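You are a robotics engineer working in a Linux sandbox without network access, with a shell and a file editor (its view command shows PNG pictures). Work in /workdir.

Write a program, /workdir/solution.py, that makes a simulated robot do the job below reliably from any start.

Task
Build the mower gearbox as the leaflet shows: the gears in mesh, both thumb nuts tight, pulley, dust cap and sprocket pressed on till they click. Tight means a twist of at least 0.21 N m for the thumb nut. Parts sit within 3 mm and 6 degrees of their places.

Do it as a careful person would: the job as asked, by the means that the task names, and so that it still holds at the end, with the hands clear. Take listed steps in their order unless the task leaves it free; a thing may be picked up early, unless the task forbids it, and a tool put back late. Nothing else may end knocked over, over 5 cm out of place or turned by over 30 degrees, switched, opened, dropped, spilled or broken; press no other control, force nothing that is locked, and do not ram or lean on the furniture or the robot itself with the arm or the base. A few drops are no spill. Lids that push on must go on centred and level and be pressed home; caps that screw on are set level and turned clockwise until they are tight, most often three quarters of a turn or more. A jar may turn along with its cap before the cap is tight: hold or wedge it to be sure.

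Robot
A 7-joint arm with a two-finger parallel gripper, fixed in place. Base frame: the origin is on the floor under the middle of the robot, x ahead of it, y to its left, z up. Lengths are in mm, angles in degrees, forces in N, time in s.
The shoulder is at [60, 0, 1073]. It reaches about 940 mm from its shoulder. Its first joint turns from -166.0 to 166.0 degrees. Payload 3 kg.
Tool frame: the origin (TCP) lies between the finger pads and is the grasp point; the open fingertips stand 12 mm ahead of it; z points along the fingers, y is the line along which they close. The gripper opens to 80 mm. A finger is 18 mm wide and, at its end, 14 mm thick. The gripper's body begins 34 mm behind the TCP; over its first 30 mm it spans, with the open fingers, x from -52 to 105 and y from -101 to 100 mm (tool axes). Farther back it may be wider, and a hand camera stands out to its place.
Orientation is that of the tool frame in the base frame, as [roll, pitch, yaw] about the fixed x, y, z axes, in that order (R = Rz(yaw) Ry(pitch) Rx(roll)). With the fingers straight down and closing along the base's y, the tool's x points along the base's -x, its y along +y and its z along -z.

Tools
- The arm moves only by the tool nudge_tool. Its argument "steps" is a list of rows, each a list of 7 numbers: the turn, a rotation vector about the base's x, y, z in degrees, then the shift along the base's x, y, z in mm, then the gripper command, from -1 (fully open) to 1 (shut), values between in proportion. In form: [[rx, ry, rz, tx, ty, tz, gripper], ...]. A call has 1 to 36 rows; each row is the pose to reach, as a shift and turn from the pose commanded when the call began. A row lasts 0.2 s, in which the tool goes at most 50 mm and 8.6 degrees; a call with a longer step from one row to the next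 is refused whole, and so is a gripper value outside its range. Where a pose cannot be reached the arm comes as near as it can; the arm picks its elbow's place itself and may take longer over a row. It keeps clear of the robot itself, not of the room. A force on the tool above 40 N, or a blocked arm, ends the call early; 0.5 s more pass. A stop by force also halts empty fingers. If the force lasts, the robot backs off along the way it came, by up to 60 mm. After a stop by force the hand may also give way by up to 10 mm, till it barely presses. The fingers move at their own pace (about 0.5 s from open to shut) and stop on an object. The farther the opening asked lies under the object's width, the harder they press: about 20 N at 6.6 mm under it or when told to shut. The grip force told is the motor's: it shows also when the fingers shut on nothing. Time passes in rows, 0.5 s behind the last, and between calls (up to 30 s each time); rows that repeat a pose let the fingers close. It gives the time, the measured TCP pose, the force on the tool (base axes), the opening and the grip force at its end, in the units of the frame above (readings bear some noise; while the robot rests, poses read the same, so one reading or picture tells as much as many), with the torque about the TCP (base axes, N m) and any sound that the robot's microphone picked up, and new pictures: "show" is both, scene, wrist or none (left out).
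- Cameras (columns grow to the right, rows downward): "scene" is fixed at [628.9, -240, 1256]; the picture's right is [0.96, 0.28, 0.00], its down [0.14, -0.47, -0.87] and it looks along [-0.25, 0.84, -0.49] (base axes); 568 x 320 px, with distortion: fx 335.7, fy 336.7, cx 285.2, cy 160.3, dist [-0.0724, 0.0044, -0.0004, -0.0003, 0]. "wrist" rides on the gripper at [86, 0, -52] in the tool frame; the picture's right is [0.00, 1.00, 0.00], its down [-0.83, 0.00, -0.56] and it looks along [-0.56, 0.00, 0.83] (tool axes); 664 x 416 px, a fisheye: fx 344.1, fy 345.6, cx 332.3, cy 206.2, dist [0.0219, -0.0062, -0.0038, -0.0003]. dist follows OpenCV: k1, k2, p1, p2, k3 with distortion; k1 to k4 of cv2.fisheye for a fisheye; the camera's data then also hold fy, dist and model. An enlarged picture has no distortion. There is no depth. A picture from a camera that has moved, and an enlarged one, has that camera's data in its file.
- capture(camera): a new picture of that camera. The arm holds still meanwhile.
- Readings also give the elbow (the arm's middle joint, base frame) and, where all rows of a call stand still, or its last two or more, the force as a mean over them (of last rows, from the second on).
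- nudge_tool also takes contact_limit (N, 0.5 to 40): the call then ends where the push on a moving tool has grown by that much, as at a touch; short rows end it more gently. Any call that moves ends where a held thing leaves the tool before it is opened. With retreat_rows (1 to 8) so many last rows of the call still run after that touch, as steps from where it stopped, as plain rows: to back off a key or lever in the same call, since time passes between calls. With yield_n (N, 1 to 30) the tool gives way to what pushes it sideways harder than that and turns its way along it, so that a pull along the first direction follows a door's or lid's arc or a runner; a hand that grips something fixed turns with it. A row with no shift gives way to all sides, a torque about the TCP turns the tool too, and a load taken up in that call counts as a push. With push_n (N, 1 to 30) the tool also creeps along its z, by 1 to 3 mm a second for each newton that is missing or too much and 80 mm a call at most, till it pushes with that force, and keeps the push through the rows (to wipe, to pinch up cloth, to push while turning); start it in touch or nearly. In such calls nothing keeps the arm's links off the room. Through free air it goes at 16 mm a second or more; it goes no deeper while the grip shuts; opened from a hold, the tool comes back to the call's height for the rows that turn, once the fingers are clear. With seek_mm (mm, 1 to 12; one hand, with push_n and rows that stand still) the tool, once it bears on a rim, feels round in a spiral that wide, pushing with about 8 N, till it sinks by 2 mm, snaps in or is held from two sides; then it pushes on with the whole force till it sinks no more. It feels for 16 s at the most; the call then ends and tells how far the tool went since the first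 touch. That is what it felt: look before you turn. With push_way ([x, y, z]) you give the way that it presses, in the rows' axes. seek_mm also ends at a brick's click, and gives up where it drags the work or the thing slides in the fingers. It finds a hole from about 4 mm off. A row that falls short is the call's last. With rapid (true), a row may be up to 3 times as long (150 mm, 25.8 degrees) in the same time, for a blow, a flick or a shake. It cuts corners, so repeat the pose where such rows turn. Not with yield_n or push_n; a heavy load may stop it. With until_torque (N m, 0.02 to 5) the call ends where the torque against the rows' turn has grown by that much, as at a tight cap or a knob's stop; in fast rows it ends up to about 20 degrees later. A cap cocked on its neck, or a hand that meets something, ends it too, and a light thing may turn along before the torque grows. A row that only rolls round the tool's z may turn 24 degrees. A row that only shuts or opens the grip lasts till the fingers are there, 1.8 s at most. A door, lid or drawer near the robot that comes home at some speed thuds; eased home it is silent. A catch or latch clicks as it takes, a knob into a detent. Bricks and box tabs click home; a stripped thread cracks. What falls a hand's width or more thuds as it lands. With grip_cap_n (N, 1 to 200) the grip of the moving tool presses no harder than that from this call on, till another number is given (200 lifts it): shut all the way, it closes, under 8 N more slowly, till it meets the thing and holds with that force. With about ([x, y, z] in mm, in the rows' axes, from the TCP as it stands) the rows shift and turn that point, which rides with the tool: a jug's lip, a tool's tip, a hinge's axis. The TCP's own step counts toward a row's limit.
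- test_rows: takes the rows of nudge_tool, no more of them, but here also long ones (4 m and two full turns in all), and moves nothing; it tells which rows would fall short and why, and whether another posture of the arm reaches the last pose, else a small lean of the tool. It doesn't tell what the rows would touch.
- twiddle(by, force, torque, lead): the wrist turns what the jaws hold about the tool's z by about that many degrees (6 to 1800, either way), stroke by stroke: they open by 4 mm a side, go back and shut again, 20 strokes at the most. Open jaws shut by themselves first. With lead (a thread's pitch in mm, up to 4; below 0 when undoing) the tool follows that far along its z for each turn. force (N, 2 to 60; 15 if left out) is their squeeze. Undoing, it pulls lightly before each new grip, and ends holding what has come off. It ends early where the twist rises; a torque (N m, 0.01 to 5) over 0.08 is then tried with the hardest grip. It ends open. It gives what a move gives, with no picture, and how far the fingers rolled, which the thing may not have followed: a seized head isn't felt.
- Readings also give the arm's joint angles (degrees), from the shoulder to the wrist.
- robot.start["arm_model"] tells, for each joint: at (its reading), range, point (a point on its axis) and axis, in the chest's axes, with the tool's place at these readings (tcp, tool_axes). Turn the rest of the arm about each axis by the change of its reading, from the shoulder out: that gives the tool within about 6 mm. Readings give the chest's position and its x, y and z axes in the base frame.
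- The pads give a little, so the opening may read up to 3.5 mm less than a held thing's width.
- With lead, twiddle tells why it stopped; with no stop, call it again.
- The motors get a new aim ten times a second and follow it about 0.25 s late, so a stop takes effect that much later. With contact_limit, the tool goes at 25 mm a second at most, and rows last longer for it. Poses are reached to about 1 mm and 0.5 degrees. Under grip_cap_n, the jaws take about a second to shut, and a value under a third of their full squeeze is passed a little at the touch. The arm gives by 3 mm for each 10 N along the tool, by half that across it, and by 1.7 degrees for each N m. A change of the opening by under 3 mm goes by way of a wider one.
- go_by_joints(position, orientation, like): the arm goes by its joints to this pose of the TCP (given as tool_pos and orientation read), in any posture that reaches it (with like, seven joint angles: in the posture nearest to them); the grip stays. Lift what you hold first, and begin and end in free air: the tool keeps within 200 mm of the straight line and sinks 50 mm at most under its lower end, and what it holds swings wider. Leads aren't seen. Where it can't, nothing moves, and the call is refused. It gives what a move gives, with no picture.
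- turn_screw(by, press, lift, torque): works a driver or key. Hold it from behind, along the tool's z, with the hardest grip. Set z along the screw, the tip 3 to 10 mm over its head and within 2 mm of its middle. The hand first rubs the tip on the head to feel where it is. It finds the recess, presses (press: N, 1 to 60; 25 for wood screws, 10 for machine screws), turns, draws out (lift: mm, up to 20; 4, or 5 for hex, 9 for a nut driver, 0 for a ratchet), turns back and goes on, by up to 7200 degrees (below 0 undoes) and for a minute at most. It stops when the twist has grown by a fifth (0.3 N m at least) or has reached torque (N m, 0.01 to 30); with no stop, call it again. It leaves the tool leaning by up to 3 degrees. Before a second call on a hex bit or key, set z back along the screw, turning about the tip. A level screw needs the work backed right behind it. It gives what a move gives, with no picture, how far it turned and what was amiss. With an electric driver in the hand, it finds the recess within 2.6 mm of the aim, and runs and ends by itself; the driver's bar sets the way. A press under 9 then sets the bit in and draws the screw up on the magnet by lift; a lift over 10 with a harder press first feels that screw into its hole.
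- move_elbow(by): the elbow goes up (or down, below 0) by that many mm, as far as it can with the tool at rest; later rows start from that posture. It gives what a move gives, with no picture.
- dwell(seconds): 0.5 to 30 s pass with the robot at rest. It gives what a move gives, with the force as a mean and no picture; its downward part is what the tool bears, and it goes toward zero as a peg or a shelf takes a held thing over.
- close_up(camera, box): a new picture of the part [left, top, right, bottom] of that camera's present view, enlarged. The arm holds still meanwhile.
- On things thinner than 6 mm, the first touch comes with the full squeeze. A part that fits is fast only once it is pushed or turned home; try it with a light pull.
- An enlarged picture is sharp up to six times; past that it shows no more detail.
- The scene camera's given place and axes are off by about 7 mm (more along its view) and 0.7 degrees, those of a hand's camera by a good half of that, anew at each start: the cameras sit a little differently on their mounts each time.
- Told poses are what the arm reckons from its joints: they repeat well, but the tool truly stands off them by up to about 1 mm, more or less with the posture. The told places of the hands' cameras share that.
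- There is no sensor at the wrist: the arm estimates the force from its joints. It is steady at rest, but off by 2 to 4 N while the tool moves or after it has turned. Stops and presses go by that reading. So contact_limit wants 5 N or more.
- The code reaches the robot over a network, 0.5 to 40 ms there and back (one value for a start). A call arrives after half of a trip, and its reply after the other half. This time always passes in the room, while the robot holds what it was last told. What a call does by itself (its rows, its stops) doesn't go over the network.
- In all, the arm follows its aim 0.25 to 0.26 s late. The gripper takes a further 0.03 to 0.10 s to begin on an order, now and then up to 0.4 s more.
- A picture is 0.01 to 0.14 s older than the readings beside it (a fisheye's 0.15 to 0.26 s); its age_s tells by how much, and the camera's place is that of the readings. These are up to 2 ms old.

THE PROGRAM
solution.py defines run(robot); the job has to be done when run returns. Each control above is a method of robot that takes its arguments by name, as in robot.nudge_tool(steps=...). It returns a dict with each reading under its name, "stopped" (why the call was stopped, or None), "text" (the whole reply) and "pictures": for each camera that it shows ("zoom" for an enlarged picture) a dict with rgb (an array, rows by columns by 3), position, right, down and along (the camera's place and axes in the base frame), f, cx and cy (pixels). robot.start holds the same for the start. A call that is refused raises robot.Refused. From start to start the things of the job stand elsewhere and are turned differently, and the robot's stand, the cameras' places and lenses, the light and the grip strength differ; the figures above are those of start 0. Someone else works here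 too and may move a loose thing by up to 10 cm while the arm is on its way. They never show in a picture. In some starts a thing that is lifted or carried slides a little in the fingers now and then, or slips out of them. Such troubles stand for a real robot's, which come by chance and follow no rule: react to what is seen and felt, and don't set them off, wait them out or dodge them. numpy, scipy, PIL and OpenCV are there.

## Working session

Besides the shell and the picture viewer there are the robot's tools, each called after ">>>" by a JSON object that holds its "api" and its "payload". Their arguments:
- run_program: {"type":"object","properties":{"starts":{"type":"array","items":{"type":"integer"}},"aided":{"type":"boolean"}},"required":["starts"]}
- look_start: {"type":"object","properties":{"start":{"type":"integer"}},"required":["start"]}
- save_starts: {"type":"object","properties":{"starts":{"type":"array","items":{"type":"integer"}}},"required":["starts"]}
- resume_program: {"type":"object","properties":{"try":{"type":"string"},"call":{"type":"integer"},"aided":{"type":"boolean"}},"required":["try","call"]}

Start 0 reads:
time: 0.0
tool_pos: [11.7, 558.4, 1033.0]
orientation: [-179.9, -0.2, 179.9]
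ft_force: [0.0, 0.0, 0.0]
moment: [0.0, 0.0, 0.0]
grip_width: 80.0
grip_force: 0.1
joint angles: [96.6, 4.4, -1.7, 118.9, 0.4, 56.8, 94.8]
elbow: [50.0, 106.0, 1382.0]
chest position: [0.1, 0.0, 1072.9]
chest axes: [[1.0, 0.0, 0.0], [0.0, 1.0, 0.0], [0.0, 0.0, 1.0]]
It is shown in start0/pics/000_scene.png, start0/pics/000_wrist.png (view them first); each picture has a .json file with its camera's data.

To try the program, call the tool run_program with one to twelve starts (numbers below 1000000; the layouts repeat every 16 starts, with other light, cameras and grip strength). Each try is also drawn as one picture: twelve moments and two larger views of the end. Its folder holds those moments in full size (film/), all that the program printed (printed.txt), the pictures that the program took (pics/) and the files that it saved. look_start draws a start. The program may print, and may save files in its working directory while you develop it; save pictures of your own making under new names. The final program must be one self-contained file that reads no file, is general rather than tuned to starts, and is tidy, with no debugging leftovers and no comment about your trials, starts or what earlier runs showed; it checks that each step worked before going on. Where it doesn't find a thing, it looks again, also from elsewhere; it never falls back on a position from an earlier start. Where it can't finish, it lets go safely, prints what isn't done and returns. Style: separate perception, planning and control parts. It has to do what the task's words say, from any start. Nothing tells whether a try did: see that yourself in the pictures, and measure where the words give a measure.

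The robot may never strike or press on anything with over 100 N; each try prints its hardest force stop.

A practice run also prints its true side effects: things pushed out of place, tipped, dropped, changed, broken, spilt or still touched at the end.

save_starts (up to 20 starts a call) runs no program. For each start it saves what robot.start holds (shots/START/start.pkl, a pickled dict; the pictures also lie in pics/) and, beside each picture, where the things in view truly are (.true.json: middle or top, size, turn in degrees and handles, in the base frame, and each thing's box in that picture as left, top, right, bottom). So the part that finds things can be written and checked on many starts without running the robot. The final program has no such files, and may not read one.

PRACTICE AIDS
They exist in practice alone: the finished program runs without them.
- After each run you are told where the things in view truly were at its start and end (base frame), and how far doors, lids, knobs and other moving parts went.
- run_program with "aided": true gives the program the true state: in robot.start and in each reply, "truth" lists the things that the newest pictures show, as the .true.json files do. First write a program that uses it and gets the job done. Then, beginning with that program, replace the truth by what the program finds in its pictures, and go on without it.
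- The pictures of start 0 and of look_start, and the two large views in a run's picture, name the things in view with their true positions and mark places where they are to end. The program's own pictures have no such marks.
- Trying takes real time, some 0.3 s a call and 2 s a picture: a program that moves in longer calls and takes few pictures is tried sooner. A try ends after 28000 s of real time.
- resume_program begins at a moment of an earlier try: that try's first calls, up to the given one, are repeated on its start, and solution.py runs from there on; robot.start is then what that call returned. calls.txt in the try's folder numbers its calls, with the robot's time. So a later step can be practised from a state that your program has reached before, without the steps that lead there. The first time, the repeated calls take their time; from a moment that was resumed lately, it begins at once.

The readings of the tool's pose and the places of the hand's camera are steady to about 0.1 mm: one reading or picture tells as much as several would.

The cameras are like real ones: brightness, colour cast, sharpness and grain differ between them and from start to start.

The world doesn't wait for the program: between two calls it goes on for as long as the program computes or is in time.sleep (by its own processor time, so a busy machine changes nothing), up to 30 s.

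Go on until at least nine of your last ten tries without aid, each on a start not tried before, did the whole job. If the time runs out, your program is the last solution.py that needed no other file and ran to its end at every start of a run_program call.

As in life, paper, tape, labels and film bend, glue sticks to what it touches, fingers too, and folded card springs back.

```bash
cd /workdir; ls -laR . | head -50; cat start0/pics/*.json; nproc; free -g; python3 -c "import cv2, numpy, scipy; print(cv2.__version__, numpy.__version__, scipy.__version__)"; pip list 2>/dev/null
```

```text
.:
total 16
drwxr-xr-x  4 agent agent 4096 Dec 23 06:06 .
drwxr-xr-x 22 root  root  4096 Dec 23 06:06 ..
drwxr-xr-x  2 agent agent 4096 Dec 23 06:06 pics
drwxr-xr-x  3 agent agent 4096 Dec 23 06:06 start0

./pics:
total 8
drwxr-xr-x 2 agent agent 4096 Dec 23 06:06 .
drwxr-xr-x 4 agent agent 4096 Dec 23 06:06 ..

./start0:
total 12
drwxr-xr-x 3 agent agent 4096 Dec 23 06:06 .
drwxr-xr-x 4 agent agent 4096 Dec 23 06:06 ..
drwxr-xr-x 2 agent agent 4096 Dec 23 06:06 pics

./start0/pics:
total 676
drwxr-xr-x 2 agent agent   4096 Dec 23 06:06 .
drwxr-xr-x 3 agent agent   4096 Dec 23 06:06 ..
-rw-r--r-- 1 agent agent    276 Jan  1  1970 000_scene.json
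-rw-r--r-- 1 agent agent 276712 Jan  1  1970 000_scene.png
-rw-r--r-- 1 agent agent    271 Jan  1  1970 000_wrist.json
-rw-r--r-- 1 agent agent 395756 Jan  1  1970 000_wrist.png
{"position": [628.9, -240.0, 1256.0], "right": [0.9586, 0.2847, 0.0], "down": [0.1396, -0.4702, -0.8715], "along": [-0.2481, 0.8354, -0.4905], "f": 335.7, "cx": 285.2, "cy": 160.3, "fy": 336.7, "dist": [-0.0724, 0.0044, -0.0004, -0.0003, 0], "model": "radial", "age_s": 0.049}{"position": [-75.9, 559.6, 1085.7], "right": [0.0012, 1.0, -0.0029], "down": [0.8283, 0.0006, 0.5603], "along": [0.5603, -0.003, -0.8283], "f": 344.1, "cx": 332.3, "cy": 206.2, "fy": 345.6, "dist": [0.0219, -0.0062, -0.0038, -0.0003], "model": "fisheye", "age_s": 0.199}2
               total        used        free      shared  buff/cache   available
Mem:               3           0           3           0           0           3
Swap:              0           0           0
4.12.0 2.3.5 1.16.1
```

View /workdir/start0/pics/000_scene.png

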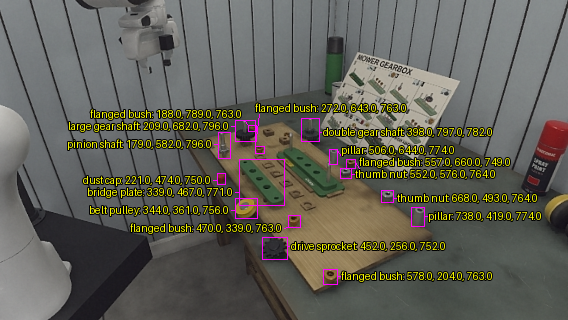

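View /workdir/start0/pics/000_wrist.png

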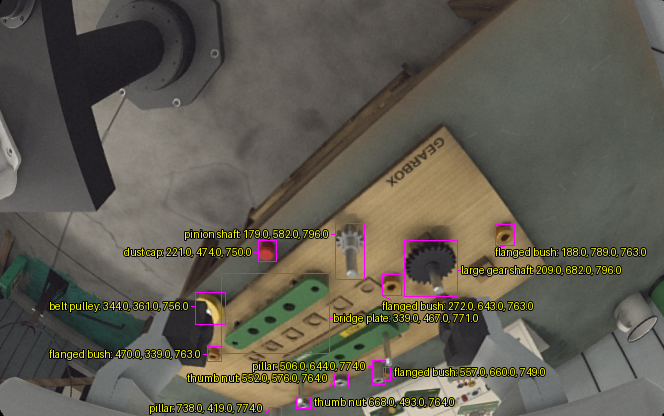

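>>> {"api": "save_starts", "payload": {"starts": [0,1,2,3,4,5,6,7,8,9,10,11,12,13,14,15]}}

```text
shots/0: start.pkl, pics/000_scene.true.json, pics/000_wrist.true.json
shots/1: start.pkl, pics/000_scene.true.json, pics/000_wrist.true.json
shots/2: start.pkl, pics/000_scene.true.json, pics/000_wrist.true.json
shots/3: start.pkl, pics/000_scene.true.json, pics/000_wrist.true.json
shots/4: start.pkl, pics/000_scene.true.json, pics/000_wrist.true.json
shots/5: start.pkl, pics/000_scene.true.json, pics/000_wrist.true.json
shots/6: start.pkl, pics/000_scene.true.json, pics/000_wrist.true.json
shots/7: start.pkl, pics/000_scene.true.json, pics/000_wrist.true.json
shots/8: start.pkl, pics/000_scene.true.json, pics/000_wrist.true.json
shots/9: start.pkl, pics/000_scene.true.json, pics/000_wrist.true.json
shots/10: start.pkl, pics/000_scene.true.json, pics/000_wrist.true.json
shots/11: start.pkl, pics/000_scene.true.json, pics/000_wrist.true.json
shots/12: start.pkl, pics/000_scene.true.json, pics/000_wrist.true.json
shots/13: start.pkl, pics/000_scene.true.json, pics/000_wrist.true.json
shots/14: start.pkl, pics/000_scene.true.json, pics/000_wrist.true.json
shots/15: start.pkl, pics/000_scene.true.json, pics/000_wrist.true.json
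```

>>> {"api": "look_start", "payload": {"start": 1}}

```text
time: 0.0
tool_pos: [511.3, -13.3, 1031.8]
orientation: [180.0, 0.0, -180.0]
ft_force: [0.0, 0.0, 0.0]
moment: [0.0, 0.0, 0.0]
grip_width: 80.0
grip_force: 0.0
joint angles: [-0.3, -13.7, -1.4, 140.0, -0.4, 53.6, -1.3]
elbow: [64.8, -1.8, 1399.8]
chest position: [-0.0, 0.0, 1072.9]
chest axes: [[1.0, 0.0, 0.0], [0.0, 1.0, 0.0], [0.0, 0.0, 1.0]]
pictures: runs/002_start1/pics/000_scene.png, runs/002_start1/pics/000_wrist.png
```

```bash
cd /workdir; cat shots/0/pics/000_scene.true.json; echo; cat shots/0/pics/000_wrist.true.json; echo; python3 -c "
import pickle
d=pickle.load(open('shots/0/start.pkl','rb'))
for k,v in d.items():
    if k=='pictures':
        for c,p in v.items(): print(c,{a:(b if a!='rgb' else b.shape) for a,b in p.items()})
    else: print(k,':',v)
"; ls -R runs shots/0
```

```text
{"time_s": 0.0, "things": [{"name": "flanged bush", "centre": [188.0, 789.0, 763.0], "size": [26.0, 26.0, 18.0], "yaw": 134.0, "tilt": 0, "foot_top_z": [754.0, 772.0], "box": [248, 125, 256, 131]}, {"name": "flanged bush", "centre": [557.0, 660.0, 749.0], "size": [26.0, 26.0, 18.0], "yaw": -42.0, "tilt": 0, "foot_top_z": [740.0, 758.0], "box": [346, 159, 355, 168]}, {"name": "flanged bush", "centre": [272.0, 643.0, 763.0], "size": [26.0, 26.0, 18.0], "yaw": 108.0, "tilt": 0, "foot_top_z": [754.0, 772.0], "box": [255, 146, 264, 153]}, {"name": "flanged bush", "centre": [470.0, 339.0, 763.0], "size": [26.0, 26.0, 18.0], "yaw": 36.0, "tilt": 0, "foot_top_z": [754.0, 772.0], "box": [288, 215, 300, 227]}, {"name": "flanged bush", "centre": [578.0, 204.0, 763.0], "size": [26.0, 26.0, 18.0], "yaw": 150.0, "tilt": 0, "foot_top_z": [754.0, 772.0], "box": [323, 269, 337, 284]}, {"name": "pinion shaft", "centre": [179.0,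 582.0, 796.0], "size": [35.0, 35.0, 84.0], "yaw": -178.0, "tilt": 0, "foot_top_z": [754.0, 838.0], "box": [218, 132, 230, 158]}, {"name": "double gear shaft", "centre": [398.0, 797.0, 782.0], "size": [64.0, 64.0, 84.0], "yaw": 138.0, "tilt": 0, "foot_top_z": [740.0, 824.0], "box": [301, 118, 319, 141]}, {"name": "large gear shaft", "centre": [209.0, 682.0, 796.0], "size": [64.0, 64.0, 84.0], "yaw": -45.0, "tilt": 0, "foot_top_z": [754.0, 838.0], "box": [235, 120, 255, 141]}, {"name": "pillar", "centre": [506.0, 644.0, 774.0], "size": [20.0, 19.0, 40.0], "yaw": 102.0, "tilt": 0, "foot_top_z": [754.0, 794.0], "box": [329, 149, 337, 164]}, {"name": "pillar", "centre": [738.0, 419.0, 774.0], "size": [20.0, 19.0, 40.0], "yaw": -22.0, "tilt": 0, "foot_top_z": [754.0, 794.0], "box": [411, 207, 424, 226]}, {"name": "bridge plate", "centre": [339.0, 467.0, 771.0], "size": [230.0, 40.0, 10.0], "yaw": -45.0, "tilt": 0, "foot_top_z": [766.0, 776.0], "box": [239, 159, 284, 205]}, {"name": "thumb nut", "centre": [552.0, 576.0, 764.0], "size": [28.0, 28.0, 20.0], "yaw": -1.0, "tilt": 0, "foot_top_z": [754.0, 774.0], "box": [340, 168, 351, 178]}, {"name": "thumb nut", "centre": [668.0, 493.0, 764.0], "size": [28.0, 28.0, 20.0], "yaw": -77.0, "tilt": 0, "foot_top_z": [754.0, 774.0], "box": [381, 190, 393, 202]}, {"name": "belt pulley", "centre": [344.0, 361.0, 756.0], "size": [50.0, 49.0, 20.0], "yaw": 79.0, "tilt": 21, "foot_top_z": [734.0, 778.0], "box": [235, 198, 257, 218]}, {"name": "dust cap", "centre": [221.0, 474.0, 750.0], "size": [20.0, 20.0, 20.0], "yaw": -94.0, "tilt": 0, "foot_top_z": [740.0, 760.0], "box": [217, 173, 225, 184]}, {"name": "drive sprocket", "centre": [452.0, 256.0, 752.0], "size": [51.0, 50.0, 20.0], "yaw": 83.0, "tilt": 12, "foot_top_z": [735.0, 769.0], "box":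 [262, 237, 287, 259]}]}
{"time_s": 0.0, "things": [{"name": "flanged bush", "centre": [188.0, 789.0, 763.0], "size": [26.0, 26.0, 18.0], "yaw": 134.0, "tilt": 0, "foot_top_z": [754.0, 772.0], "box": [495, 224, 514, 245]}, {"name": "flanged bush", "centre": [557.0, 660.0, 749.0], "size": [26.0, 26.0, 18.0], "yaw": -42.0, "tilt": 0, "foot_top_z": [740.0, 758.0], "box": [383, 367, 390, 380]}, {"name": "flanged bush", "centre": [272.0, 643.0, 763.0], "size": [26.0, 26.0, 18.0], "yaw": 108.0, "tilt": 0, "foot_top_z": [754.0, 772.0], "box": [382, 274, 401, 295]}, {"name": "flanged bush", "centre": [470.0, 339.0, 763.0], "size": [26.0, 26.0, 18.0], "yaw": 36.0, "tilt": 0, "foot_top_z": [754.0, 772.0], "box": [207, 346, 221, 361]}, {"name": "flanged bush", "centre": [578.0, 204.0, 763.0], "size": [26.0, 26.0, 18.0], "yaw": 150.0, "tilt": 0, "foot_top_z": [754.0, 772.0]}, {"name": "pinion shaft", "centre": [179.0, 582.0, 796.0], "size": [35.0, 35.0, 84.0], "yaw": -178.0, "tilt": 0, "foot_top_z": [754.0, 838.0], "box": [335, 223, 364, 279]}, {"name": "double gear shaft", "centre": [398.0, 797.0, 782.0], "size": [64.0, 64.0, 84.0], "yaw": 138.0, "tilt": 0, "foot_top_z": [740.0, 824.0]}, {"name": "large gear shaft", "centre": [209.0, 682.0, 796.0], "size": [64.0, 64.0, 84.0], "yaw": -45.0, "tilt": 0, "foot_top_z": [754.0, 838.0], "box": [404, 240, 457, 296]}, {"name": "pillar", "centre": [506.0, 644.0, 774.0], "size": [20.0, 19.0, 40.0], "yaw": 102.0, "tilt": 0, "foot_top_z": [754.0, 794.0], "box": [372, 360, 385, 384]}, {"name": "pillar", "centre": [738.0, 419.0, 774.0], "size": [20.0, 19.0, 40.0], "yaw": -22.0, "tilt": 0, "foot_top_z": [754.0, 794.0], "box": [269, 407, 281, 425]}, {"name": "bridge plate", "centre": [339.0, 467.0, 771.0], "size": [230.0, 40.0, 10.0], "yaw": -45.0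, "tilt": 0, "foot_top_z": [766.0, 776.0], "box": [221, 273, 329, 353]}, {"name": "thumb nut", "centre": [552.0, 576.0, 764.0], "size": [28.0, 28.0, 20.0], "yaw": -1.0, "tilt": 0, "foot_top_z": [754.0, 774.0], "box": [334, 373, 348, 387]}, {"name": "thumb nut", "centre": [668.0, 493.0, 764.0], "size": [28.0, 28.0, 20.0], "yaw": -77.0, "tilt": 0, "foot_top_z": [754.0, 774.0], "box": [296, 397, 310, 408]}, {"name": "belt pulley", "centre": [344.0, 361.0, 756.0], "size": [50.0, 49.0, 20.0], "yaw": 79.0, "tilt": 21, "foot_top_z": [734.0, 778.0], "box": [195, 292, 225, 324]}, {"name": "dust cap", "centre": [221.0, 474.0, 750.0], "size": [20.0, 20.0, 20.0], "yaw": -94.0, "tilt": 0, "foot_top_z": [740.0, 760.0], "box": [258, 240, 276, 261]}, {"name": "drive sprocket", "centre": [452.0, 256.0, 752.0], "size": [51.0, 50.0, 20.0], "yaw": 83.0, "tilt": 12, "foot_top_z": [735.0, 769.0]}]}
stopped : None
text : time: 0.0
tool_pos: [11.7, 558.4, 1033.0]
orientation: [-179.9, -0.2, 179.9]
ft_force: [0.0, 0.0, 0.0]
moment: [0.0, 0.0, 0.0]
grip_width: 80.0
grip_force: 0.1
joint angles: [96.6, 4.4, -1.7, 118.9, 0.4, 56.8, 94.8]
elbow: [50.0, 106.0, 1382.0]
chest position: [0.1, 0.0, 1072.9]
chest axes: [[1.0, 0.0, 0.0], [0.0, 1.0, 0.0], [0.0, 0.0, 1.0]]
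time : 0.0
tool_pos : [11.7, 558.4, 1033.0]
orientation : [-179.9, -0.2, 179.9]
ft_force : [0.0, 0.0, 0.0]
moment : [0.0, 0.0, 0.0]
grip_width : 80.0
grip_force : 0.1
joint angles : [96.6, 4.4, -1.7, 118.9, 0.4, 56.8, 94.8]
elbow : [50.0, 106.0, 1382.0]
chest position : [0.1, 0.0, 1072.9]
chest axes : [[1.0, 0.0, 0.0], [0.0, 1.0, 0.0], [0.0, 0.0, 1.0]]
scene {'position': array([ 628.9, -240. , 1256. ]), 'right': array([0.9586, 0.2847, 0.    ]), 'down': array([ 0.1396, -0.4702, -0.8715]), 'along': array([-0.2481,  0.8354, -0.4905]), 'f': 335.7, 'cx': 285.2, 'cy': 160.3, 'fy': 336.7, 'dist': array([-0.0724,  0.0044, -0.0004, -0.0003,  0.    ]), 'model': 'radial', 'age_s': 0.049, 'rgb': (320, 568, 3)}
wrist {'position': array([ -75.9,  559.6, 1085.7]), 'right': array([ 0.0012,  1.    , -0.0029]), 'down': array([8.283e-01, 6.000e-04, 5.603e-01]), 'along': array([ 0.5603, -0.003 , -0.8283]), 'f': 344.1, 'cx': 332.3, 'cy': 206.2, 'fy': 345.6, 'dist': array([ 0.0219, -0.0062, -0.0038, -0.0003]), 'model': 'fisheye', 'age_s': 0.199, 'rgb': (416, 664, 3)}
arm_model : {'at': [96.59, 4.38, -1.7, 118.89, 0.36, 56.78, 94.76], 'range': [[-164.0, 164.0], [-99.0, 99.0], [-164.0, 164.0], [6.0, 174.0], [-164.0, 164.0], [-33.0, 179.0], [-209.0, 119.0]], 'point': [[60.0, 0.0, 0.0], [60.0, 0.0, 0.0], [57.2, 24.0, 315.1], [50.2, 106.0, 308.8], [19.3, 471.0, 167.1], [19.3, 471.0, 167.1], [11.7, 558.5, 60.0]], 'axis': [[0.0, 0.0, 1.0], [-0.9934, -0.1147, 0.0], [-0.0088, 0.0759, 0.9971], [-0.9963, -0.0854, -0.0023], [-0.0701, 0.8331, -0.5486], [-0.9966, -0.082, 0.0029], [-0.0029, -0.0011, -1.0]], 'slides': [False, False, False, False, False, False, False], 'tcp': [11.5, 558.4, -40.0], 'tool_axes': [[-1.0, 0.001, 0.0029], [0.001, 1.0, -0.0011], [-0.0029, -0.0011, -1.0]]}
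runs:
002_start1

runs/002_start1:
pics

runs/002_start1/pics:
000_scene.json
000_scene.png
000_wrist.json
000_wrist.png

shots/0:
pics
start.pkl

shots/0/pics:
000_scene.json
000_scene.png
000_scene.true.json
000_wrist.json
000_wrist.png
000_wrist.true.json
```

View /workdir/runs/002_start1/pics/000_scene.png

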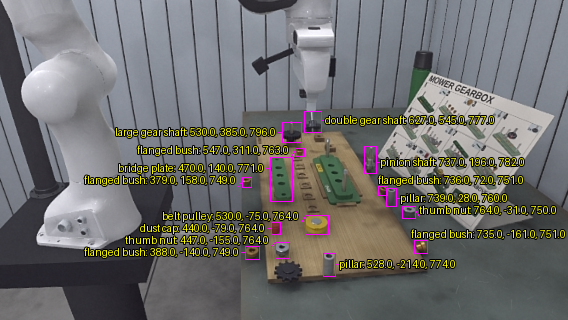

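View /workdir/runs/002_start1/pics/000_wrist.png

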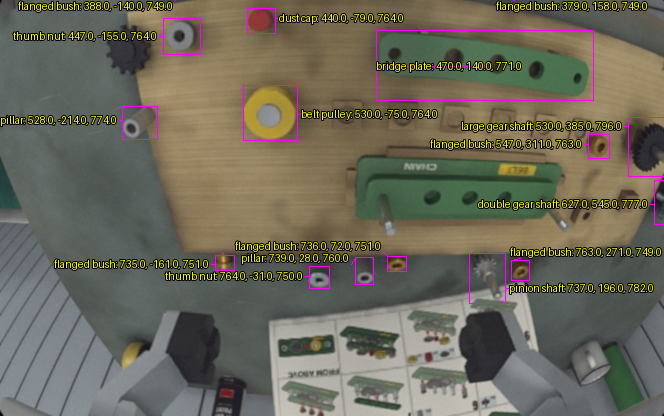

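```bash
cd /workdir; python3 -c "
import json,pickle
for s in range(16):
    t={}
    d=pickle.load(open(f'shots/{s}/start.pkl','rb'))
    print('== start',s,d['tool_pos'],d['orientation'],d['joint angles'],d['chest position'], d['pictures']['scene']['position'])
    for c in ['scene','wrist']:
        for th in json.load(open(f'shots/{s}/pics/000_{c}.true.json'))['things']:
            t[(th['name'],tuple(th['centre']))]=th
    for k,th in sorted(t.items()):
        print('  ',th['name'],[int(x) for x in th['centre']],'yaw',int(th['yaw']),'tilt',th['tilt'],[int(x) for x in th['foot_top_z']], {a:b for a,b in th.items() if a not in ('name','centre','size','yaw','tilt','foot_top_z','box')} or '')
"
```

```text
== start 0 [11.7, 558.4, 1033.0] [-179.9, -0.2, 179.9] [96.6, 4.4, -1.7, 118.9, 0.4, 56.8, 94.8] [0.1, 0.0, 1072.9] [ 628.9 -240.  1256. ]
   belt pulley [344, 361, 756] yaw 79 tilt 21 [734, 778] 
   bridge plate [339, 467, 771] yaw -45 tilt 0 [766, 776] 
   double gear shaft [398, 797, 782] yaw 138 tilt 0 [740, 824] 
   drive sprocket [452, 256, 752] yaw 83 tilt 12 [735, 769] 
   dust cap [221, 474, 750] yaw -94 tilt 0 [740, 760] 
   flanged bush [188, 789, 763] yaw 134 tilt 0 [754, 772] 
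   flanged bush [272, 643, 763] yaw 108 tilt 0 [754, 772] 
   flanged bush [470, 339, 763] yaw 36 tilt 0 [754, 772] 
   flanged bush [557, 660, 749] yaw -42 tilt 0 [740, 758] 
   flanged bush [578, 204, 763] yaw 150 tilt 0 [754, 772] 
   large gear shaft [209, 682, 796] yaw -45 tilt 0 [754, 838] 
   pillar [506, 644, 774] yaw 102 tilt 0 [754, 794] 
   pillar [738, 419, 774] yaw -22 tilt 0 [754, 794] 
   pinion shaft [179, 582, 796] yaw -178 tilt 0 [754, 838] 
   thumb nut [552, 576, 764] yaw -1 tilt 0 [754, 774] 
   thumb nut [668, 493, 764] yaw -77 tilt 0 [754, 774] 
== start 1 [511.3, -13.3, 1031.8] [180.0, 0.0, -180.0] [-0.3, -13.7, -1.4, 140.0, -0.4, 53.6, -1.3] [-0.0, 0.0, 1072.9] [ 388.3 -724.4 1236.3]
   belt pulley [530, -75, 764] yaw -90 tilt 0 [754, 774] 
   bridge plate [470, 140, 771] yaw -90 tilt 0 [766, 776] 
   double gear shaft [627, 545, 777] yaw 124 tilt 34 [718, 837] 
   dust cap [440, -79, 764] yaw 102 tilt 0 [754, 774] 
   flanged bush [379, 158, 749] yaw -78 tilt 0 [740, 758] 
   flanged bush [388, -140, 749] yaw -106 tilt 0 [740, 758] 
   flanged bush [547, 311, 763] yaw -138 tilt 0 [754, 772] 
   flanged bush [735, -161, 751] yaw 41 tilt 73 [734, 769] 
   flanged bush [736, 72, 751] yaw 152 tilt 13 [738, 763] 
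   flanged bush [763, 271, 749] yaw -123 tilt 0 [740, 758] 
   large gear shaft [530, 385, 796] yaw -90 tilt 0 [754, 838] 
   pillar [528, -214, 774] yaw -151 tilt 0 [754, 794] 
   pillar [739, 28, 760] yaw 69 tilt 0 [740, 780] 
   pinion shaft [737, 196, 782] yaw -58 tilt 0 [740, 824] 
   thumb nut [447, -155, 764] yaw 146 tilt 0 [754, 774] 
   thumb nut [764, -31, 750] yaw -77 tilt 0 [740, 760] 
== start 2 [50.8, 468.9, 1080.1] [-179.9, 0.0, 180.0] [59.2, -16.0, 30.1, 132.4, 9.0, 61.9, 84.0] [-0.2, -0.1, 1073.0] [ 655.5 -412.3 1096.3]
   belt pulley [489, 590, 764] yaw 83 tilt 0 [754, 774] 
   bridge plate [304, 431, 771] yaw -45 tilt 0 [766, 776] 
   double gear shaft [219, 743, 796] yaw -45 tilt 0 [754, 838] 
   dust cap [513, 207, 764] yaw -147 tilt 0 [754, 774] 
   flanged bush [110, 573, 763] yaw 45 tilt 0 [754, 772] 
   flanged bush [172, 534, 763] yaw -178 tilt 0 [754, 772] 
   flanged bush [312, 745, 763] yaw -65 tilt 0 [754, 772] 
   flanged bush [540, 413, 763] yaw -77 tilt 0 [754, 772] 
   flanged bush [546, 528, 763] yaw 125 tilt 0 [754, 772] 
   flanged bush [547, 185, 763] yaw -42 tilt 0 [754, 772] 
   large gear shaft [118, 740, 780] yaw 29 tilt 35 [726, 834] 
   pillar [461, 156, 750] yaw 135 tilt 90 [737, 762] 
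   pillar [609, 465, 774] yaw 7 tilt 0 [754, 794] 
   pinion shaft [394, 731, 782] yaw 165 tilt 0 [740, 824] 
   thumb nut [289, 301, 750] yaw 147 tilt 180 [740, 760] 
   thumb nut [604, 233, 764] yaw 174 tilt 0 [754, 774] 
== start 3 [484.9, 175.3, 1030.7] [180.0, 0.0, 180.0] [21.2, -12.2, 1.1, 138.7, 0.3, 53.5, 22.2] [-0.0, -0.1, 1073.0] [ 527.5 -388.3 1186.3]
   belt pulley [536, 504, 759] yaw 118 tilt 32 [734, 785] 
   bridge plate [233, 431, 771] yaw -45 tilt 0 [766, 776] 
   double gear shaft [220, 817, 782] yaw 66 tilt 0 [740, 824] 
   dust cap [424, 149, 750] yaw 7 tilt 0 [740, 760] 
   flanged bush [77, 544, 763] yaw -95 tilt 0 [754, 772] 
   flanged bush [149, 555, 763] yaw -73 tilt 0 [754, 772] 
   flanged bush [153, 404, 749] yaw 12 tilt 0 [740, 758] 
   flanged bush [199, 336, 749] yaw -178 tilt 0 [740, 758] 
   flanged bush [309, 731, 752] yaw -49 tilt 73 [734, 769] 
   flanged bush [508, 208, 763] yaw 29 tilt 0 [754, 772] 
   large gear shaft [102, 647, 796] yaw -45 tilt 0 [754, 838] 
   pillar [387, 681, 760] yaw 123 tilt 0 [740, 780] 
   pillar [409, 573, 774] yaw 154 tilt 0 [754, 794] 
   pinion shaft [93, 823, 782] yaw 44 tilt 0 [740, 824] 
   thumb nut [356, 255, 764] yaw -85 tilt 0 [754, 774] 
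   thumb nut [590, 213, 750] yaw 20 tilt 180 [740, 760] 
== start 4 [358.5, 327.0, 1098.5] [180.0, 0.0, -180.0] [47.5, -19.4, 0.1, 135.2, 0.1, 64.2, 47.5] [-0.0, 0.1, 1073.0] [ 801.4 -487.1 1337.3]
   belt pulley [595, 560, 764] yaw 141 tilt 0 [754, 774] 
   bridge plate [339, 467, 771] yaw -45 tilt 0 [766, 776] 
   double gear shaft [138, 593, 796] yaw 145 tilt 0 [754, 838] 
   dust cap [453, 246, 750] yaw -100 tilt 0 [740, 760] 
   flanged bush [180, 534, 752] yaw -30 tilt 76 [732, 772] 
   flanged bush [239, 588, 763] yaw 172 tilt 0 [754, 772] 
   flanged bush [288, 646, 763] yaw 40 tilt 0 [754, 772] 
   flanged bush [423, 290, 751] yaw 69 tilt 13 [738, 763] 
   flanged bush [513, 711, 749] yaw 62 tilt 0 [740, 758] 
   flanged bush [588, 482, 763] yaw 89 tilt 0 [754, 772] 
   large gear shaft [153, 803, 782] yaw 75 tilt 0 [740, 824] 
   pillar [486, 216, 760] yaw 147 tilt 0 [740, 780] 
   pillar [492, 624, 774] yaw 29 tilt 0 [754, 794] 
   pinion shaft [241, 453, 782] yaw 32 tilt 0 [740, 824] 
   thumb nut [670, 456, 764] yaw -134 tilt 0 [754, 774] 
   thumb nut [737, 422, 764] yaw 22 tilt 0 [754, 774] 
== start 5 [371.5, 313.7, 1058.7] [180.0, 0.0, 180.0] [45.1, -17.3, 0.1, 139.3, 0.0, 58.0, 45.2] [-0.1, -0.1, 1072.9] [ 346.4 -377.9 1142.1]
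   belt pulley [710, 434, 750] yaw 156 tilt 0 [740, 760] 
   bridge plate [304, 431, 771] yaw -45 tilt 0 [766, 776] 
   double gear shaft [163, 812, 782] yaw 78 tilt 0 [740, 824] 
   dust cap [667, 315, 764] yaw -23 tilt 0 [754, 774] 
   flanged bush [230, 603, 763] yaw -39 tilt 0 [754, 772] 
   flanged bush [282, 329, 749] yaw -75 tilt 0 [740, 758] 
   flanged bush [432, 685, 749] yaw -35 tilt 0 [740, 758] 
   flanged bush [474, 591, 763] yaw -120 tilt 0 [754, 772] 
   flanged bush [592, 581, 749] yaw 110 tilt 180 [740, 758] 
   flanged bush [616, 455, 763] yaw 164 tilt 0 [754, 772] 
   large gear shaft [173, 647, 796] yaw -45 tilt 0 [754, 838] 
   pillar [527, 396, 774] yaw 16 tilt 0 [754, 794] 
   pillar [624, 399, 774] yaw -62 tilt 0 [754, 794] 
   pinion shaft [370, 751, 782] yaw 71 tilt 0 [740, 824] 
   thumb nut [387, 279, 764] yaw 140 tilt 0 [754, 774] 
   thumb nut [619, 263, 764] yaw -26 tilt 0 [754, 774] 
== start 6 [366.2, 423.5, 1053.3] [-180.0, -0.1, 180.0] [53.9, -3.1, 0.2, 125.0, 0.0, 58.2, 54.1] [-0.0, 0.1, 1073.0] [-401.   329.1 1283.2]
   belt pulley [651, 129, 764] yaw -88 tilt 0 [754, 774] 
   bridge plate [375, 361, 771] yaw -45 tilt 0 [766, 776] 
   double gear shaft [184, 697, 782] yaw -17 tilt 0 [740, 824] 
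   dust cap [385, 228, 750] yaw 164 tilt 0 [740, 760] 
   flanged bush [150, 553, 763] yaw 70 tilt 0 [754, 772] 
   flanged bush [207, 497, 763] yaw -9 tilt 0 [754, 772] 
   flanged bush [320, 277, 749] yaw 112 tilt 180 [740, 758] 
   flanged bush [341, 563, 763] yaw -81 tilt 0 [754, 772] 
   flanged bush [542, 573, 749] yaw -153 tilt 0 [740, 758] 
   flanged bush [709, 349, 763] yaw -18 tilt 0 [754, 772] 
   large gear shaft [398, 722, 782] yaw 23 tilt 0 [740, 824] 
   pillar [480, 218, 774] yaw 36 tilt 0 [754, 794] 
   pillar [762, 281, 774] yaw -16 tilt 0 [754, 794] 
   pinion shaft [255, 458, 796] yaw 86 tilt 0 [754, 838] 
   thumb nut [556, 519, 764] yaw -86 tilt 0 [754, 774] 
   thumb nut [628, 465, 764] yaw 156 tilt 0 [754, 774] 
== start 7 [-71.0, 404.5, 1067.3] [-180.0, 0.0, 180.0] [82.5, -22.9, 23.9, 141.2, 10.4, 60.3, 99.5] [0.2, -0.0, 1072.9] [ 356.5 -370.4 1095. ]
   belt pulley [660, 390, 764] yaw 123 tilt 0 [754, 774] 
   bridge plate [269, 467, 771] yaw -45 tilt 0 [766, 776] 
   double gear shaft [184, 778, 796] yaw -45 tilt 0 [754, 838] 
   dust cap [537, 268, 764] yaw 59 tilt 0 [754, 774] 
   flanged bush [53, 644, 763] yaw -87 tilt 0 [754, 772] 
   flanged bush [122, 843, 752] yaw -136 tilt 74 [736, 768] 
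   flanged bush [226, 393, 749] yaw -63 tilt 0 [740, 758] 
   flanged bush [381, 227, 749] yaw -107 tilt 0 [740, 758] 
   flanged bush [424, 649, 763] yaw 27 tilt 0 [754, 772] 
   flanged bush [543, 580, 751] yaw 135 tilt 66 [736, 767] 
   large gear shaft [295, 822, 782] yaw 48 tilt 0 [740, 824] 
   pillar [500, 210, 774] yaw -150 tilt 0 [754, 794] 
   pillar [583, 443, 774] yaw -69 tilt 0 [754, 794] 
   pinion shaft [106, 533, 782] yaw -7 tilt 0 [740, 824] 
   thumb nut [436, 182, 754] yaw 128 tilt 90 [734, 773] 
   thumb nut [436, 721, 750] yaw 32 tilt 0 [740, 760] 
== start 8 [417.4, 40.0, 1041.3] [-180.0, 0.0, -180.0] [5.7, -31.8, 0.7, 154.3, 0.4, 57.5, 6.0] [-0.0, 0.1, 1073.0] [ 910.7 -574.4 1427.7]
   belt pulley [655, 224, 764] yaw -133 tilt 0 [754, 774] 
   bridge plate [339, 396, 771] yaw -45 tilt 0 [766, 776] 
   double gear shaft [254, 707, 796] yaw -45 tilt 0 [754, 838] 
   dust cap [401, 243, 750] yaw 84 tilt 0 [740, 760] 
   flanged bush [250, 375, 749] yaw 33 tilt 0 [740, 758] 
   flanged bush [310, 354, 763] yaw -112 tilt 0 [754, 772] 
   flanged bush [314, 295, 749] yaw 120 tilt 180 [740, 758] 
   flanged bush [489, 109, 749] yaw -3 tilt 180 [740, 758] 
   flanged bush [675, 344, 763] yaw -8 tilt 0 [754, 772] 
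   flanged bush [751, 404, 749] yaw 93 tilt 180 [740, 758] 
   large gear shaft [130, 749, 773] yaw -130 tilt 62 [720, 826] 
   pillar [559, 117, 774] yaw -132 tilt 0 [754, 794] 
   pillar [650, 485, 760] yaw -54 tilt 0 [740, 780] 
   pinion shaft [381, 726, 782] yaw 48 tilt 0 [740, 824] 
   thumb nut [508, 324, 764] yaw 172 tilt 0 [754, 774] 
   thumb nut [646, 422, 764] yaw 151 tilt 0 [754, 774] 
== start 9 [461.2, 310.7, 1040.0] [-180.0, 0.0, -180.0] [37.3, -4.8, 0.4, 129.1, 0.0, 55.8, 37.8] [-0.0, 0.0, 1072.9] [ 815.3 -547.4 1362.9]
   belt pulley [645, 376, 764] yaw 4 tilt 0 [754, 774] 
   bridge plate [233, 431, 771] yaw -45 tilt 0 [766, 776] 
   double gear shaft [78, 833, 779] yaw -116 tilt 52 [719, 840] 
   dust cap [556, 286, 764] yaw 125 tilt 0 [754, 774] 
   flanged bush [51, 754, 763] yaw -105 tilt 0 [754, 772] 
   flanged bush [121, 433, 749] yaw -111 tilt 0 [740, 758] 
   flanged bush [369, 184, 749] yaw -74 tilt 0 [740, 758] 
   flanged bush [448, 412, 763] yaw 37 tilt 0 [754, 772] 
   flanged bush [552, 458, 763] yaw -26 tilt 0 [754, 772] 
   flanged bush [604, 436, 751] yaw 142 tilt 14 [739, 762] 
   large gear shaft [76, 525, 796] yaw -144 tilt 0 [754, 838] 
   pillar [293, 248, 760] yaw -85 tilt 0 [740, 780] 
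   pillar [466, 533, 774] yaw 148 tilt 0 [754, 794] 
   pinion shaft [282, 756, 782] yaw -97 tilt 0 [740, 824] 
   thumb nut [356, 668, 764] yaw -34 tilt 0 [754, 774] 
   thumb nut [426, 571, 764] yaw 87 tilt 0 [754, 774] 
== start 10 [374.3, 416.5, 1041.2] [179.9, 0.1, -179.9] [52.2, -2.6, 0.7, 126.3, 0.0, 56.2, 52.8] [-0.1, 0.1, 1072.9] [ 761.8 -333.6 1184.2]
   belt pulley [615, 514, 755] yaw -146 tilt 18 [737, 773] 
   bridge plate [339, 396, 771] yaw -45 tilt 0 [766, 776] 
   double gear shaft [152, 716, 796] yaw 165 tilt 0 [754, 838] 
   dust cap [535, 366, 764] yaw -170 tilt 0 [754, 774] 
   flanged bush [140, 570, 763] yaw 61 tilt 0 [754, 772] 
   flanged bush [326, 501, 763] yaw -45 tilt 0 [754, 772] 
   flanged bush [344, 277, 749] yaw 22 tilt 0 [740, 758] 
   flanged bush [505, 632, 749] yaw -164 tilt 0 [740, 758] 
   flanged bush [581, 580, 749] yaw 166 tilt 180 [740, 758] 
   flanged bush [690, 223, 752] yaw -147 tilt 74 [731, 772] 
   large gear shaft [371, 778, 772] yaw -59 tilt 60 [713, 831] 
   pillar [455, 692, 760] yaw -25 tilt 0 [740, 780] 
   pillar [730, 365, 774] yaw -46 tilt 0 [754, 794] 
   pinion shaft [411, 711, 782] yaw -139 tilt 0 [740, 824] 
   thumb nut [601, 154, 764] yaw -171 tilt 0 [754, 774] 
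   thumb nut [626, 206, 764] yaw 93 tilt 0 [754, 774] 
== start 11 [467.5, 130.3, 1024.3] [-180.0, 0.0, 180.0] [16.6, -17.3, 1.1, 144.8, 0.4, 52.6, 17.4] [-0.1, -0.0, 1072.9] [ 802.2 -488.4 1105.8]
   belt pulley [740, 226, 764] yaw -159 tilt 0 [754, 774] 
   bridge plate [410, 255, 771] yaw -45 tilt 0 [766, 776] 
   double gear shaft [235, 367, 796] yaw -67 tilt 0 [754, 838] 
   dust cap [517, 76, 764] yaw 179 tilt 0 [754, 774] 
   flanged bush [267, 294, 749] yaw 30 tilt 0 [740, 758] 
   flanged bush [322, 222, 749] yaw -42 tilt 0 [740, 758] 
   flanged bush [416, 631, 749] yaw -9 tilt 0 [740, 758] 
   flanged bush [651, 345, 763] yaw 152 tilt 0 [754, 772] 
   flanged bush [664, 278, 763] yaw -94 tilt 0 [754, 772] 
   flanged bush [735, 84, 763] yaw 4 tilt 0 [754, 772] 
   large gear shaft [279, 470, 796] yaw -45 tilt 0 [754, 838] 
   pillar [576, 477, 760] yaw 27 tilt 0 [740, 780] 
   pillar [800, 250, 760] yaw -150 tilt 0 [740, 780] 
   pinion shaft [537, 533, 782] yaw 52 tilt 0 [740, 824] 
   thumb nut [593, 416, 764] yaw 0 tilt 0 [754, 774] 
   thumb nut [641, 8, 764] yaw 173 tilt 0 [754, 774] 
== start 12 [408.3, 240.6, 997.0] [-180.0, 0.0, 180.0] [34.5, -15.6, 0.1, 147.6, 0.0, 48.0, 34.6] [-0.0, 0.0, 1073.2] [ 781.9 -198.7 1137.7]
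   belt pulley [286, 344, 756] yaw 80 tilt 19 [735, 776] 
   bridge plate [304, 431, 771] yaw -45 tilt 0 [766, 776] 
   double gear shaft [170, 817, 782] yaw -180 tilt 0 [740, 824] 
   dust cap [192, 408, 750] yaw 165 tilt 180 [740, 760] 
   flanged bush [153, 487, 749] yaw -179 tilt 0 [740, 758] 
   flanged bush [379, 296, 763] yaw -65 tilt 0 [754, 772] 
   flanged bush [392, 668, 763] yaw 7 tilt 0 [754, 772] 
   flanged bush [450, 265, 763] yaw -40 tilt 0 [754, 772] 
   flanged bush [461, 696, 749] yaw -42 tilt 0 [740, 758] 
   flanged bush [474, 592, 763] yaw -158 tilt 0 [754, 772] 
   large gear shaft [173, 647, 796] yaw -45 tilt 0 [754, 838] 
   pillar [556, 598, 760] yaw -51 tilt 0 [740, 780] 
   pillar [691, 457, 760] yaw -62 tilt 0 [740, 780] 
   pinion shaft [267, 789, 796] yaw 120 tilt 0 [754, 838] 
   thumb nut [551, 521, 764] yaw 17 tilt 0 [754, 774] 
   thumb nut [641, 388, 764] yaw 69 tilt 0 [754, 774] 
== start 13 [434.6, 216.9, 1085.7] [-180.0, 0.0, -179.7] [30.0, -20.5, 0.1, 138.1, 0.0, 62.4, 29.8] [0.0, -0.0, 1073.1] [ 820.9 -358.9 1204.5]
   belt pulley [537, 303, 764] yaw -50 tilt 0 [754, 774] 
   bridge plate [410, 396, 771] yaw -45 tilt 0 [766, 776] 
   double gear shaft [243, 500, 796] yaw -157 tilt 0 [754, 838] 
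   dust cap [699, 179, 764] yaw -105 tilt 0 [754, 774] 
   flanged bush [320, 380, 749] yaw 101 tilt 0 [740, 758] 
   flanged bush [380, 732, 763] yaw -169 tilt 0 [754, 772] 
   flanged bush [503, 693, 751] yaw 176 tilt 69 [733, 769] 
   flanged bush [522, 595, 763] yaw 139 tilt 0 [754, 772] 
   flanged bush [628, 117, 763] yaw 101 tilt 0 [754, 772] 
   flanged bush [711, 385, 763] yaw -40 tilt 0 [754, 772] 
   large gear shaft [279, 612, 796] yaw -45 tilt 0 [754, 838] 
   pillar [517, 220, 774] yaw -167 tilt 0 [754, 794] 
   pillar [753, 271, 774] yaw -13 tilt 0 [754, 794] 
   pinion shaft [649, 543, 782] yaw -121 tilt 0 [740, 824] 
   thumb nut [377, 309, 750] yaw 29 tilt 0 [740, 760] 
   thumb nut [716, 515, 750] yaw 118 tilt 180 [740, 760] 
== start 14 [469.5, 219.0, 1018.4] [-180.0, 0.0, 180.0] [28.1, -10.4, 0.0, 138.8, 0.0, 51.6, 28.1] [0.0, -0.1, 1073.2] [ 650.  -285.5 1069.7]
   belt pulley [560, 571, 755] yaw 85 tilt 17 [735, 775] 
   bridge plate [269, 467, 771] yaw -45 tilt 0 [766, 776] 
   double gear shaft [364, 723, 796] yaw -147 tilt 0 [754, 838] 
   dust cap [600, 335, 764] yaw 37 tilt 0 [754, 774] 
   flanged bush [132, 805, 763] yaw 87 tilt 0 [754, 772] 
   flanged bush [155, 472, 749] yaw -121 tilt 0 [740, 758] 
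   flanged bush [235, 426, 763] yaw -165 tilt 0 [754, 772] 
   flanged bush [387, 339, 763] yaw -22 tilt 0 [754, 772] 
   flanged bush [445, 415, 763] yaw -179 tilt 0 [754, 772] 
   flanged bush [450, 600, 763] yaw -39 tilt 0 [754, 772] 
   large gear shaft [138, 682, 796] yaw -45 tilt 0 [754, 838] 
   pillar [454, 697, 760] yaw -73 tilt 0 [740, 780] 
   pillar [464, 177, 760] yaw 88 tilt 0 [740, 780] 
   pinion shaft [123, 518, 782] yaw 175 tilt 0 [740, 824] 
   thumb nut [402, 653, 764] yaw 14 tilt 0 [754, 774] 
   thumb nut [633, 402, 764] yaw -98 tilt 0 [754, 774] 
== start 15 [123.5, 496.3, 1033.6] [-180.0, 0.0, 180.0] [76.3, -5.6, 6.3, 130.9, 0.8, 54.7, 82.1] [0.0, -0.1, 1073.0] [ 495.6 -394.4 1119.9]
   belt pulley [392, 357, 764] yaw -45 tilt 0 [754, 774] 
   bridge plate [198, 467, 771] yaw -45 tilt 0 [766, 776] 
   double gear shaft [281, 732, 796] yaw -32 tilt 0 [754, 838] 
   dust cap [416, 584, 764] yaw 77 tilt 0 [754, 774] 
   flanged bush [12, 582, 763] yaw 143 tilt 0 [754, 772] 
   flanged bush [100, 613, 763] yaw 125 tilt 0 [754, 772] 
   flanged bush [325, 343, 763] yaw -92 tilt 0 [754, 772] 
   flanged bush [365, 653, 763] yaw -111 tilt 0 [754, 772] 
   flanged bush [513, 549, 749] yaw -62 tilt 0 [740, 758] 
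   flanged bush [519, 465, 763] yaw 157 tilt 0 [754, 772] 
   large gear shaft [67, 682, 796] yaw -45 tilt 0 [754, 838] 
   pillar [461, 529, 774] yaw 84 tilt 0 [754, 794] 
   pillar [535, 340, 774] yaw -100 tilt 0 [754, 794] 
   pinion shaft [214, 776, 796] yaw -52 tilt 0 [754, 838] 
   thumb nut [218, 334, 750] yaw -115 tilt 0 [740, 760] 
   thumb nut [565, 415, 764] yaw 121 tilt 0 [754, 774] 
```

```bash
cd /workdir; mkdir -p v; python3 -c "
import pickle,numpy as np,cv2
for name,rng in (('a',range(0,8)),('b',range(8,16))):
    ims=[]
    for s in rng:
        d=pickle.load(open(f'shots/{s}/start.pkl','rb'))
        im=d['pictures']['scene']['rgb'][:,:,::-1].copy()
        im=cv2.resize(im,None,fx=1.4,fy=1.4,interpolation=cv2.INTER_CUBIC)
        cv2.putText(im,str(s),(5,25),0,0.9,(0,255,255),2)
        ims.append(im)
    cv2.imwrite(f'v/scenes_{name}.png',np.vstack([np.hstack(ims[i:i+2]) for i in range(0,8,2)]))
"
```

```text
(no output)
```

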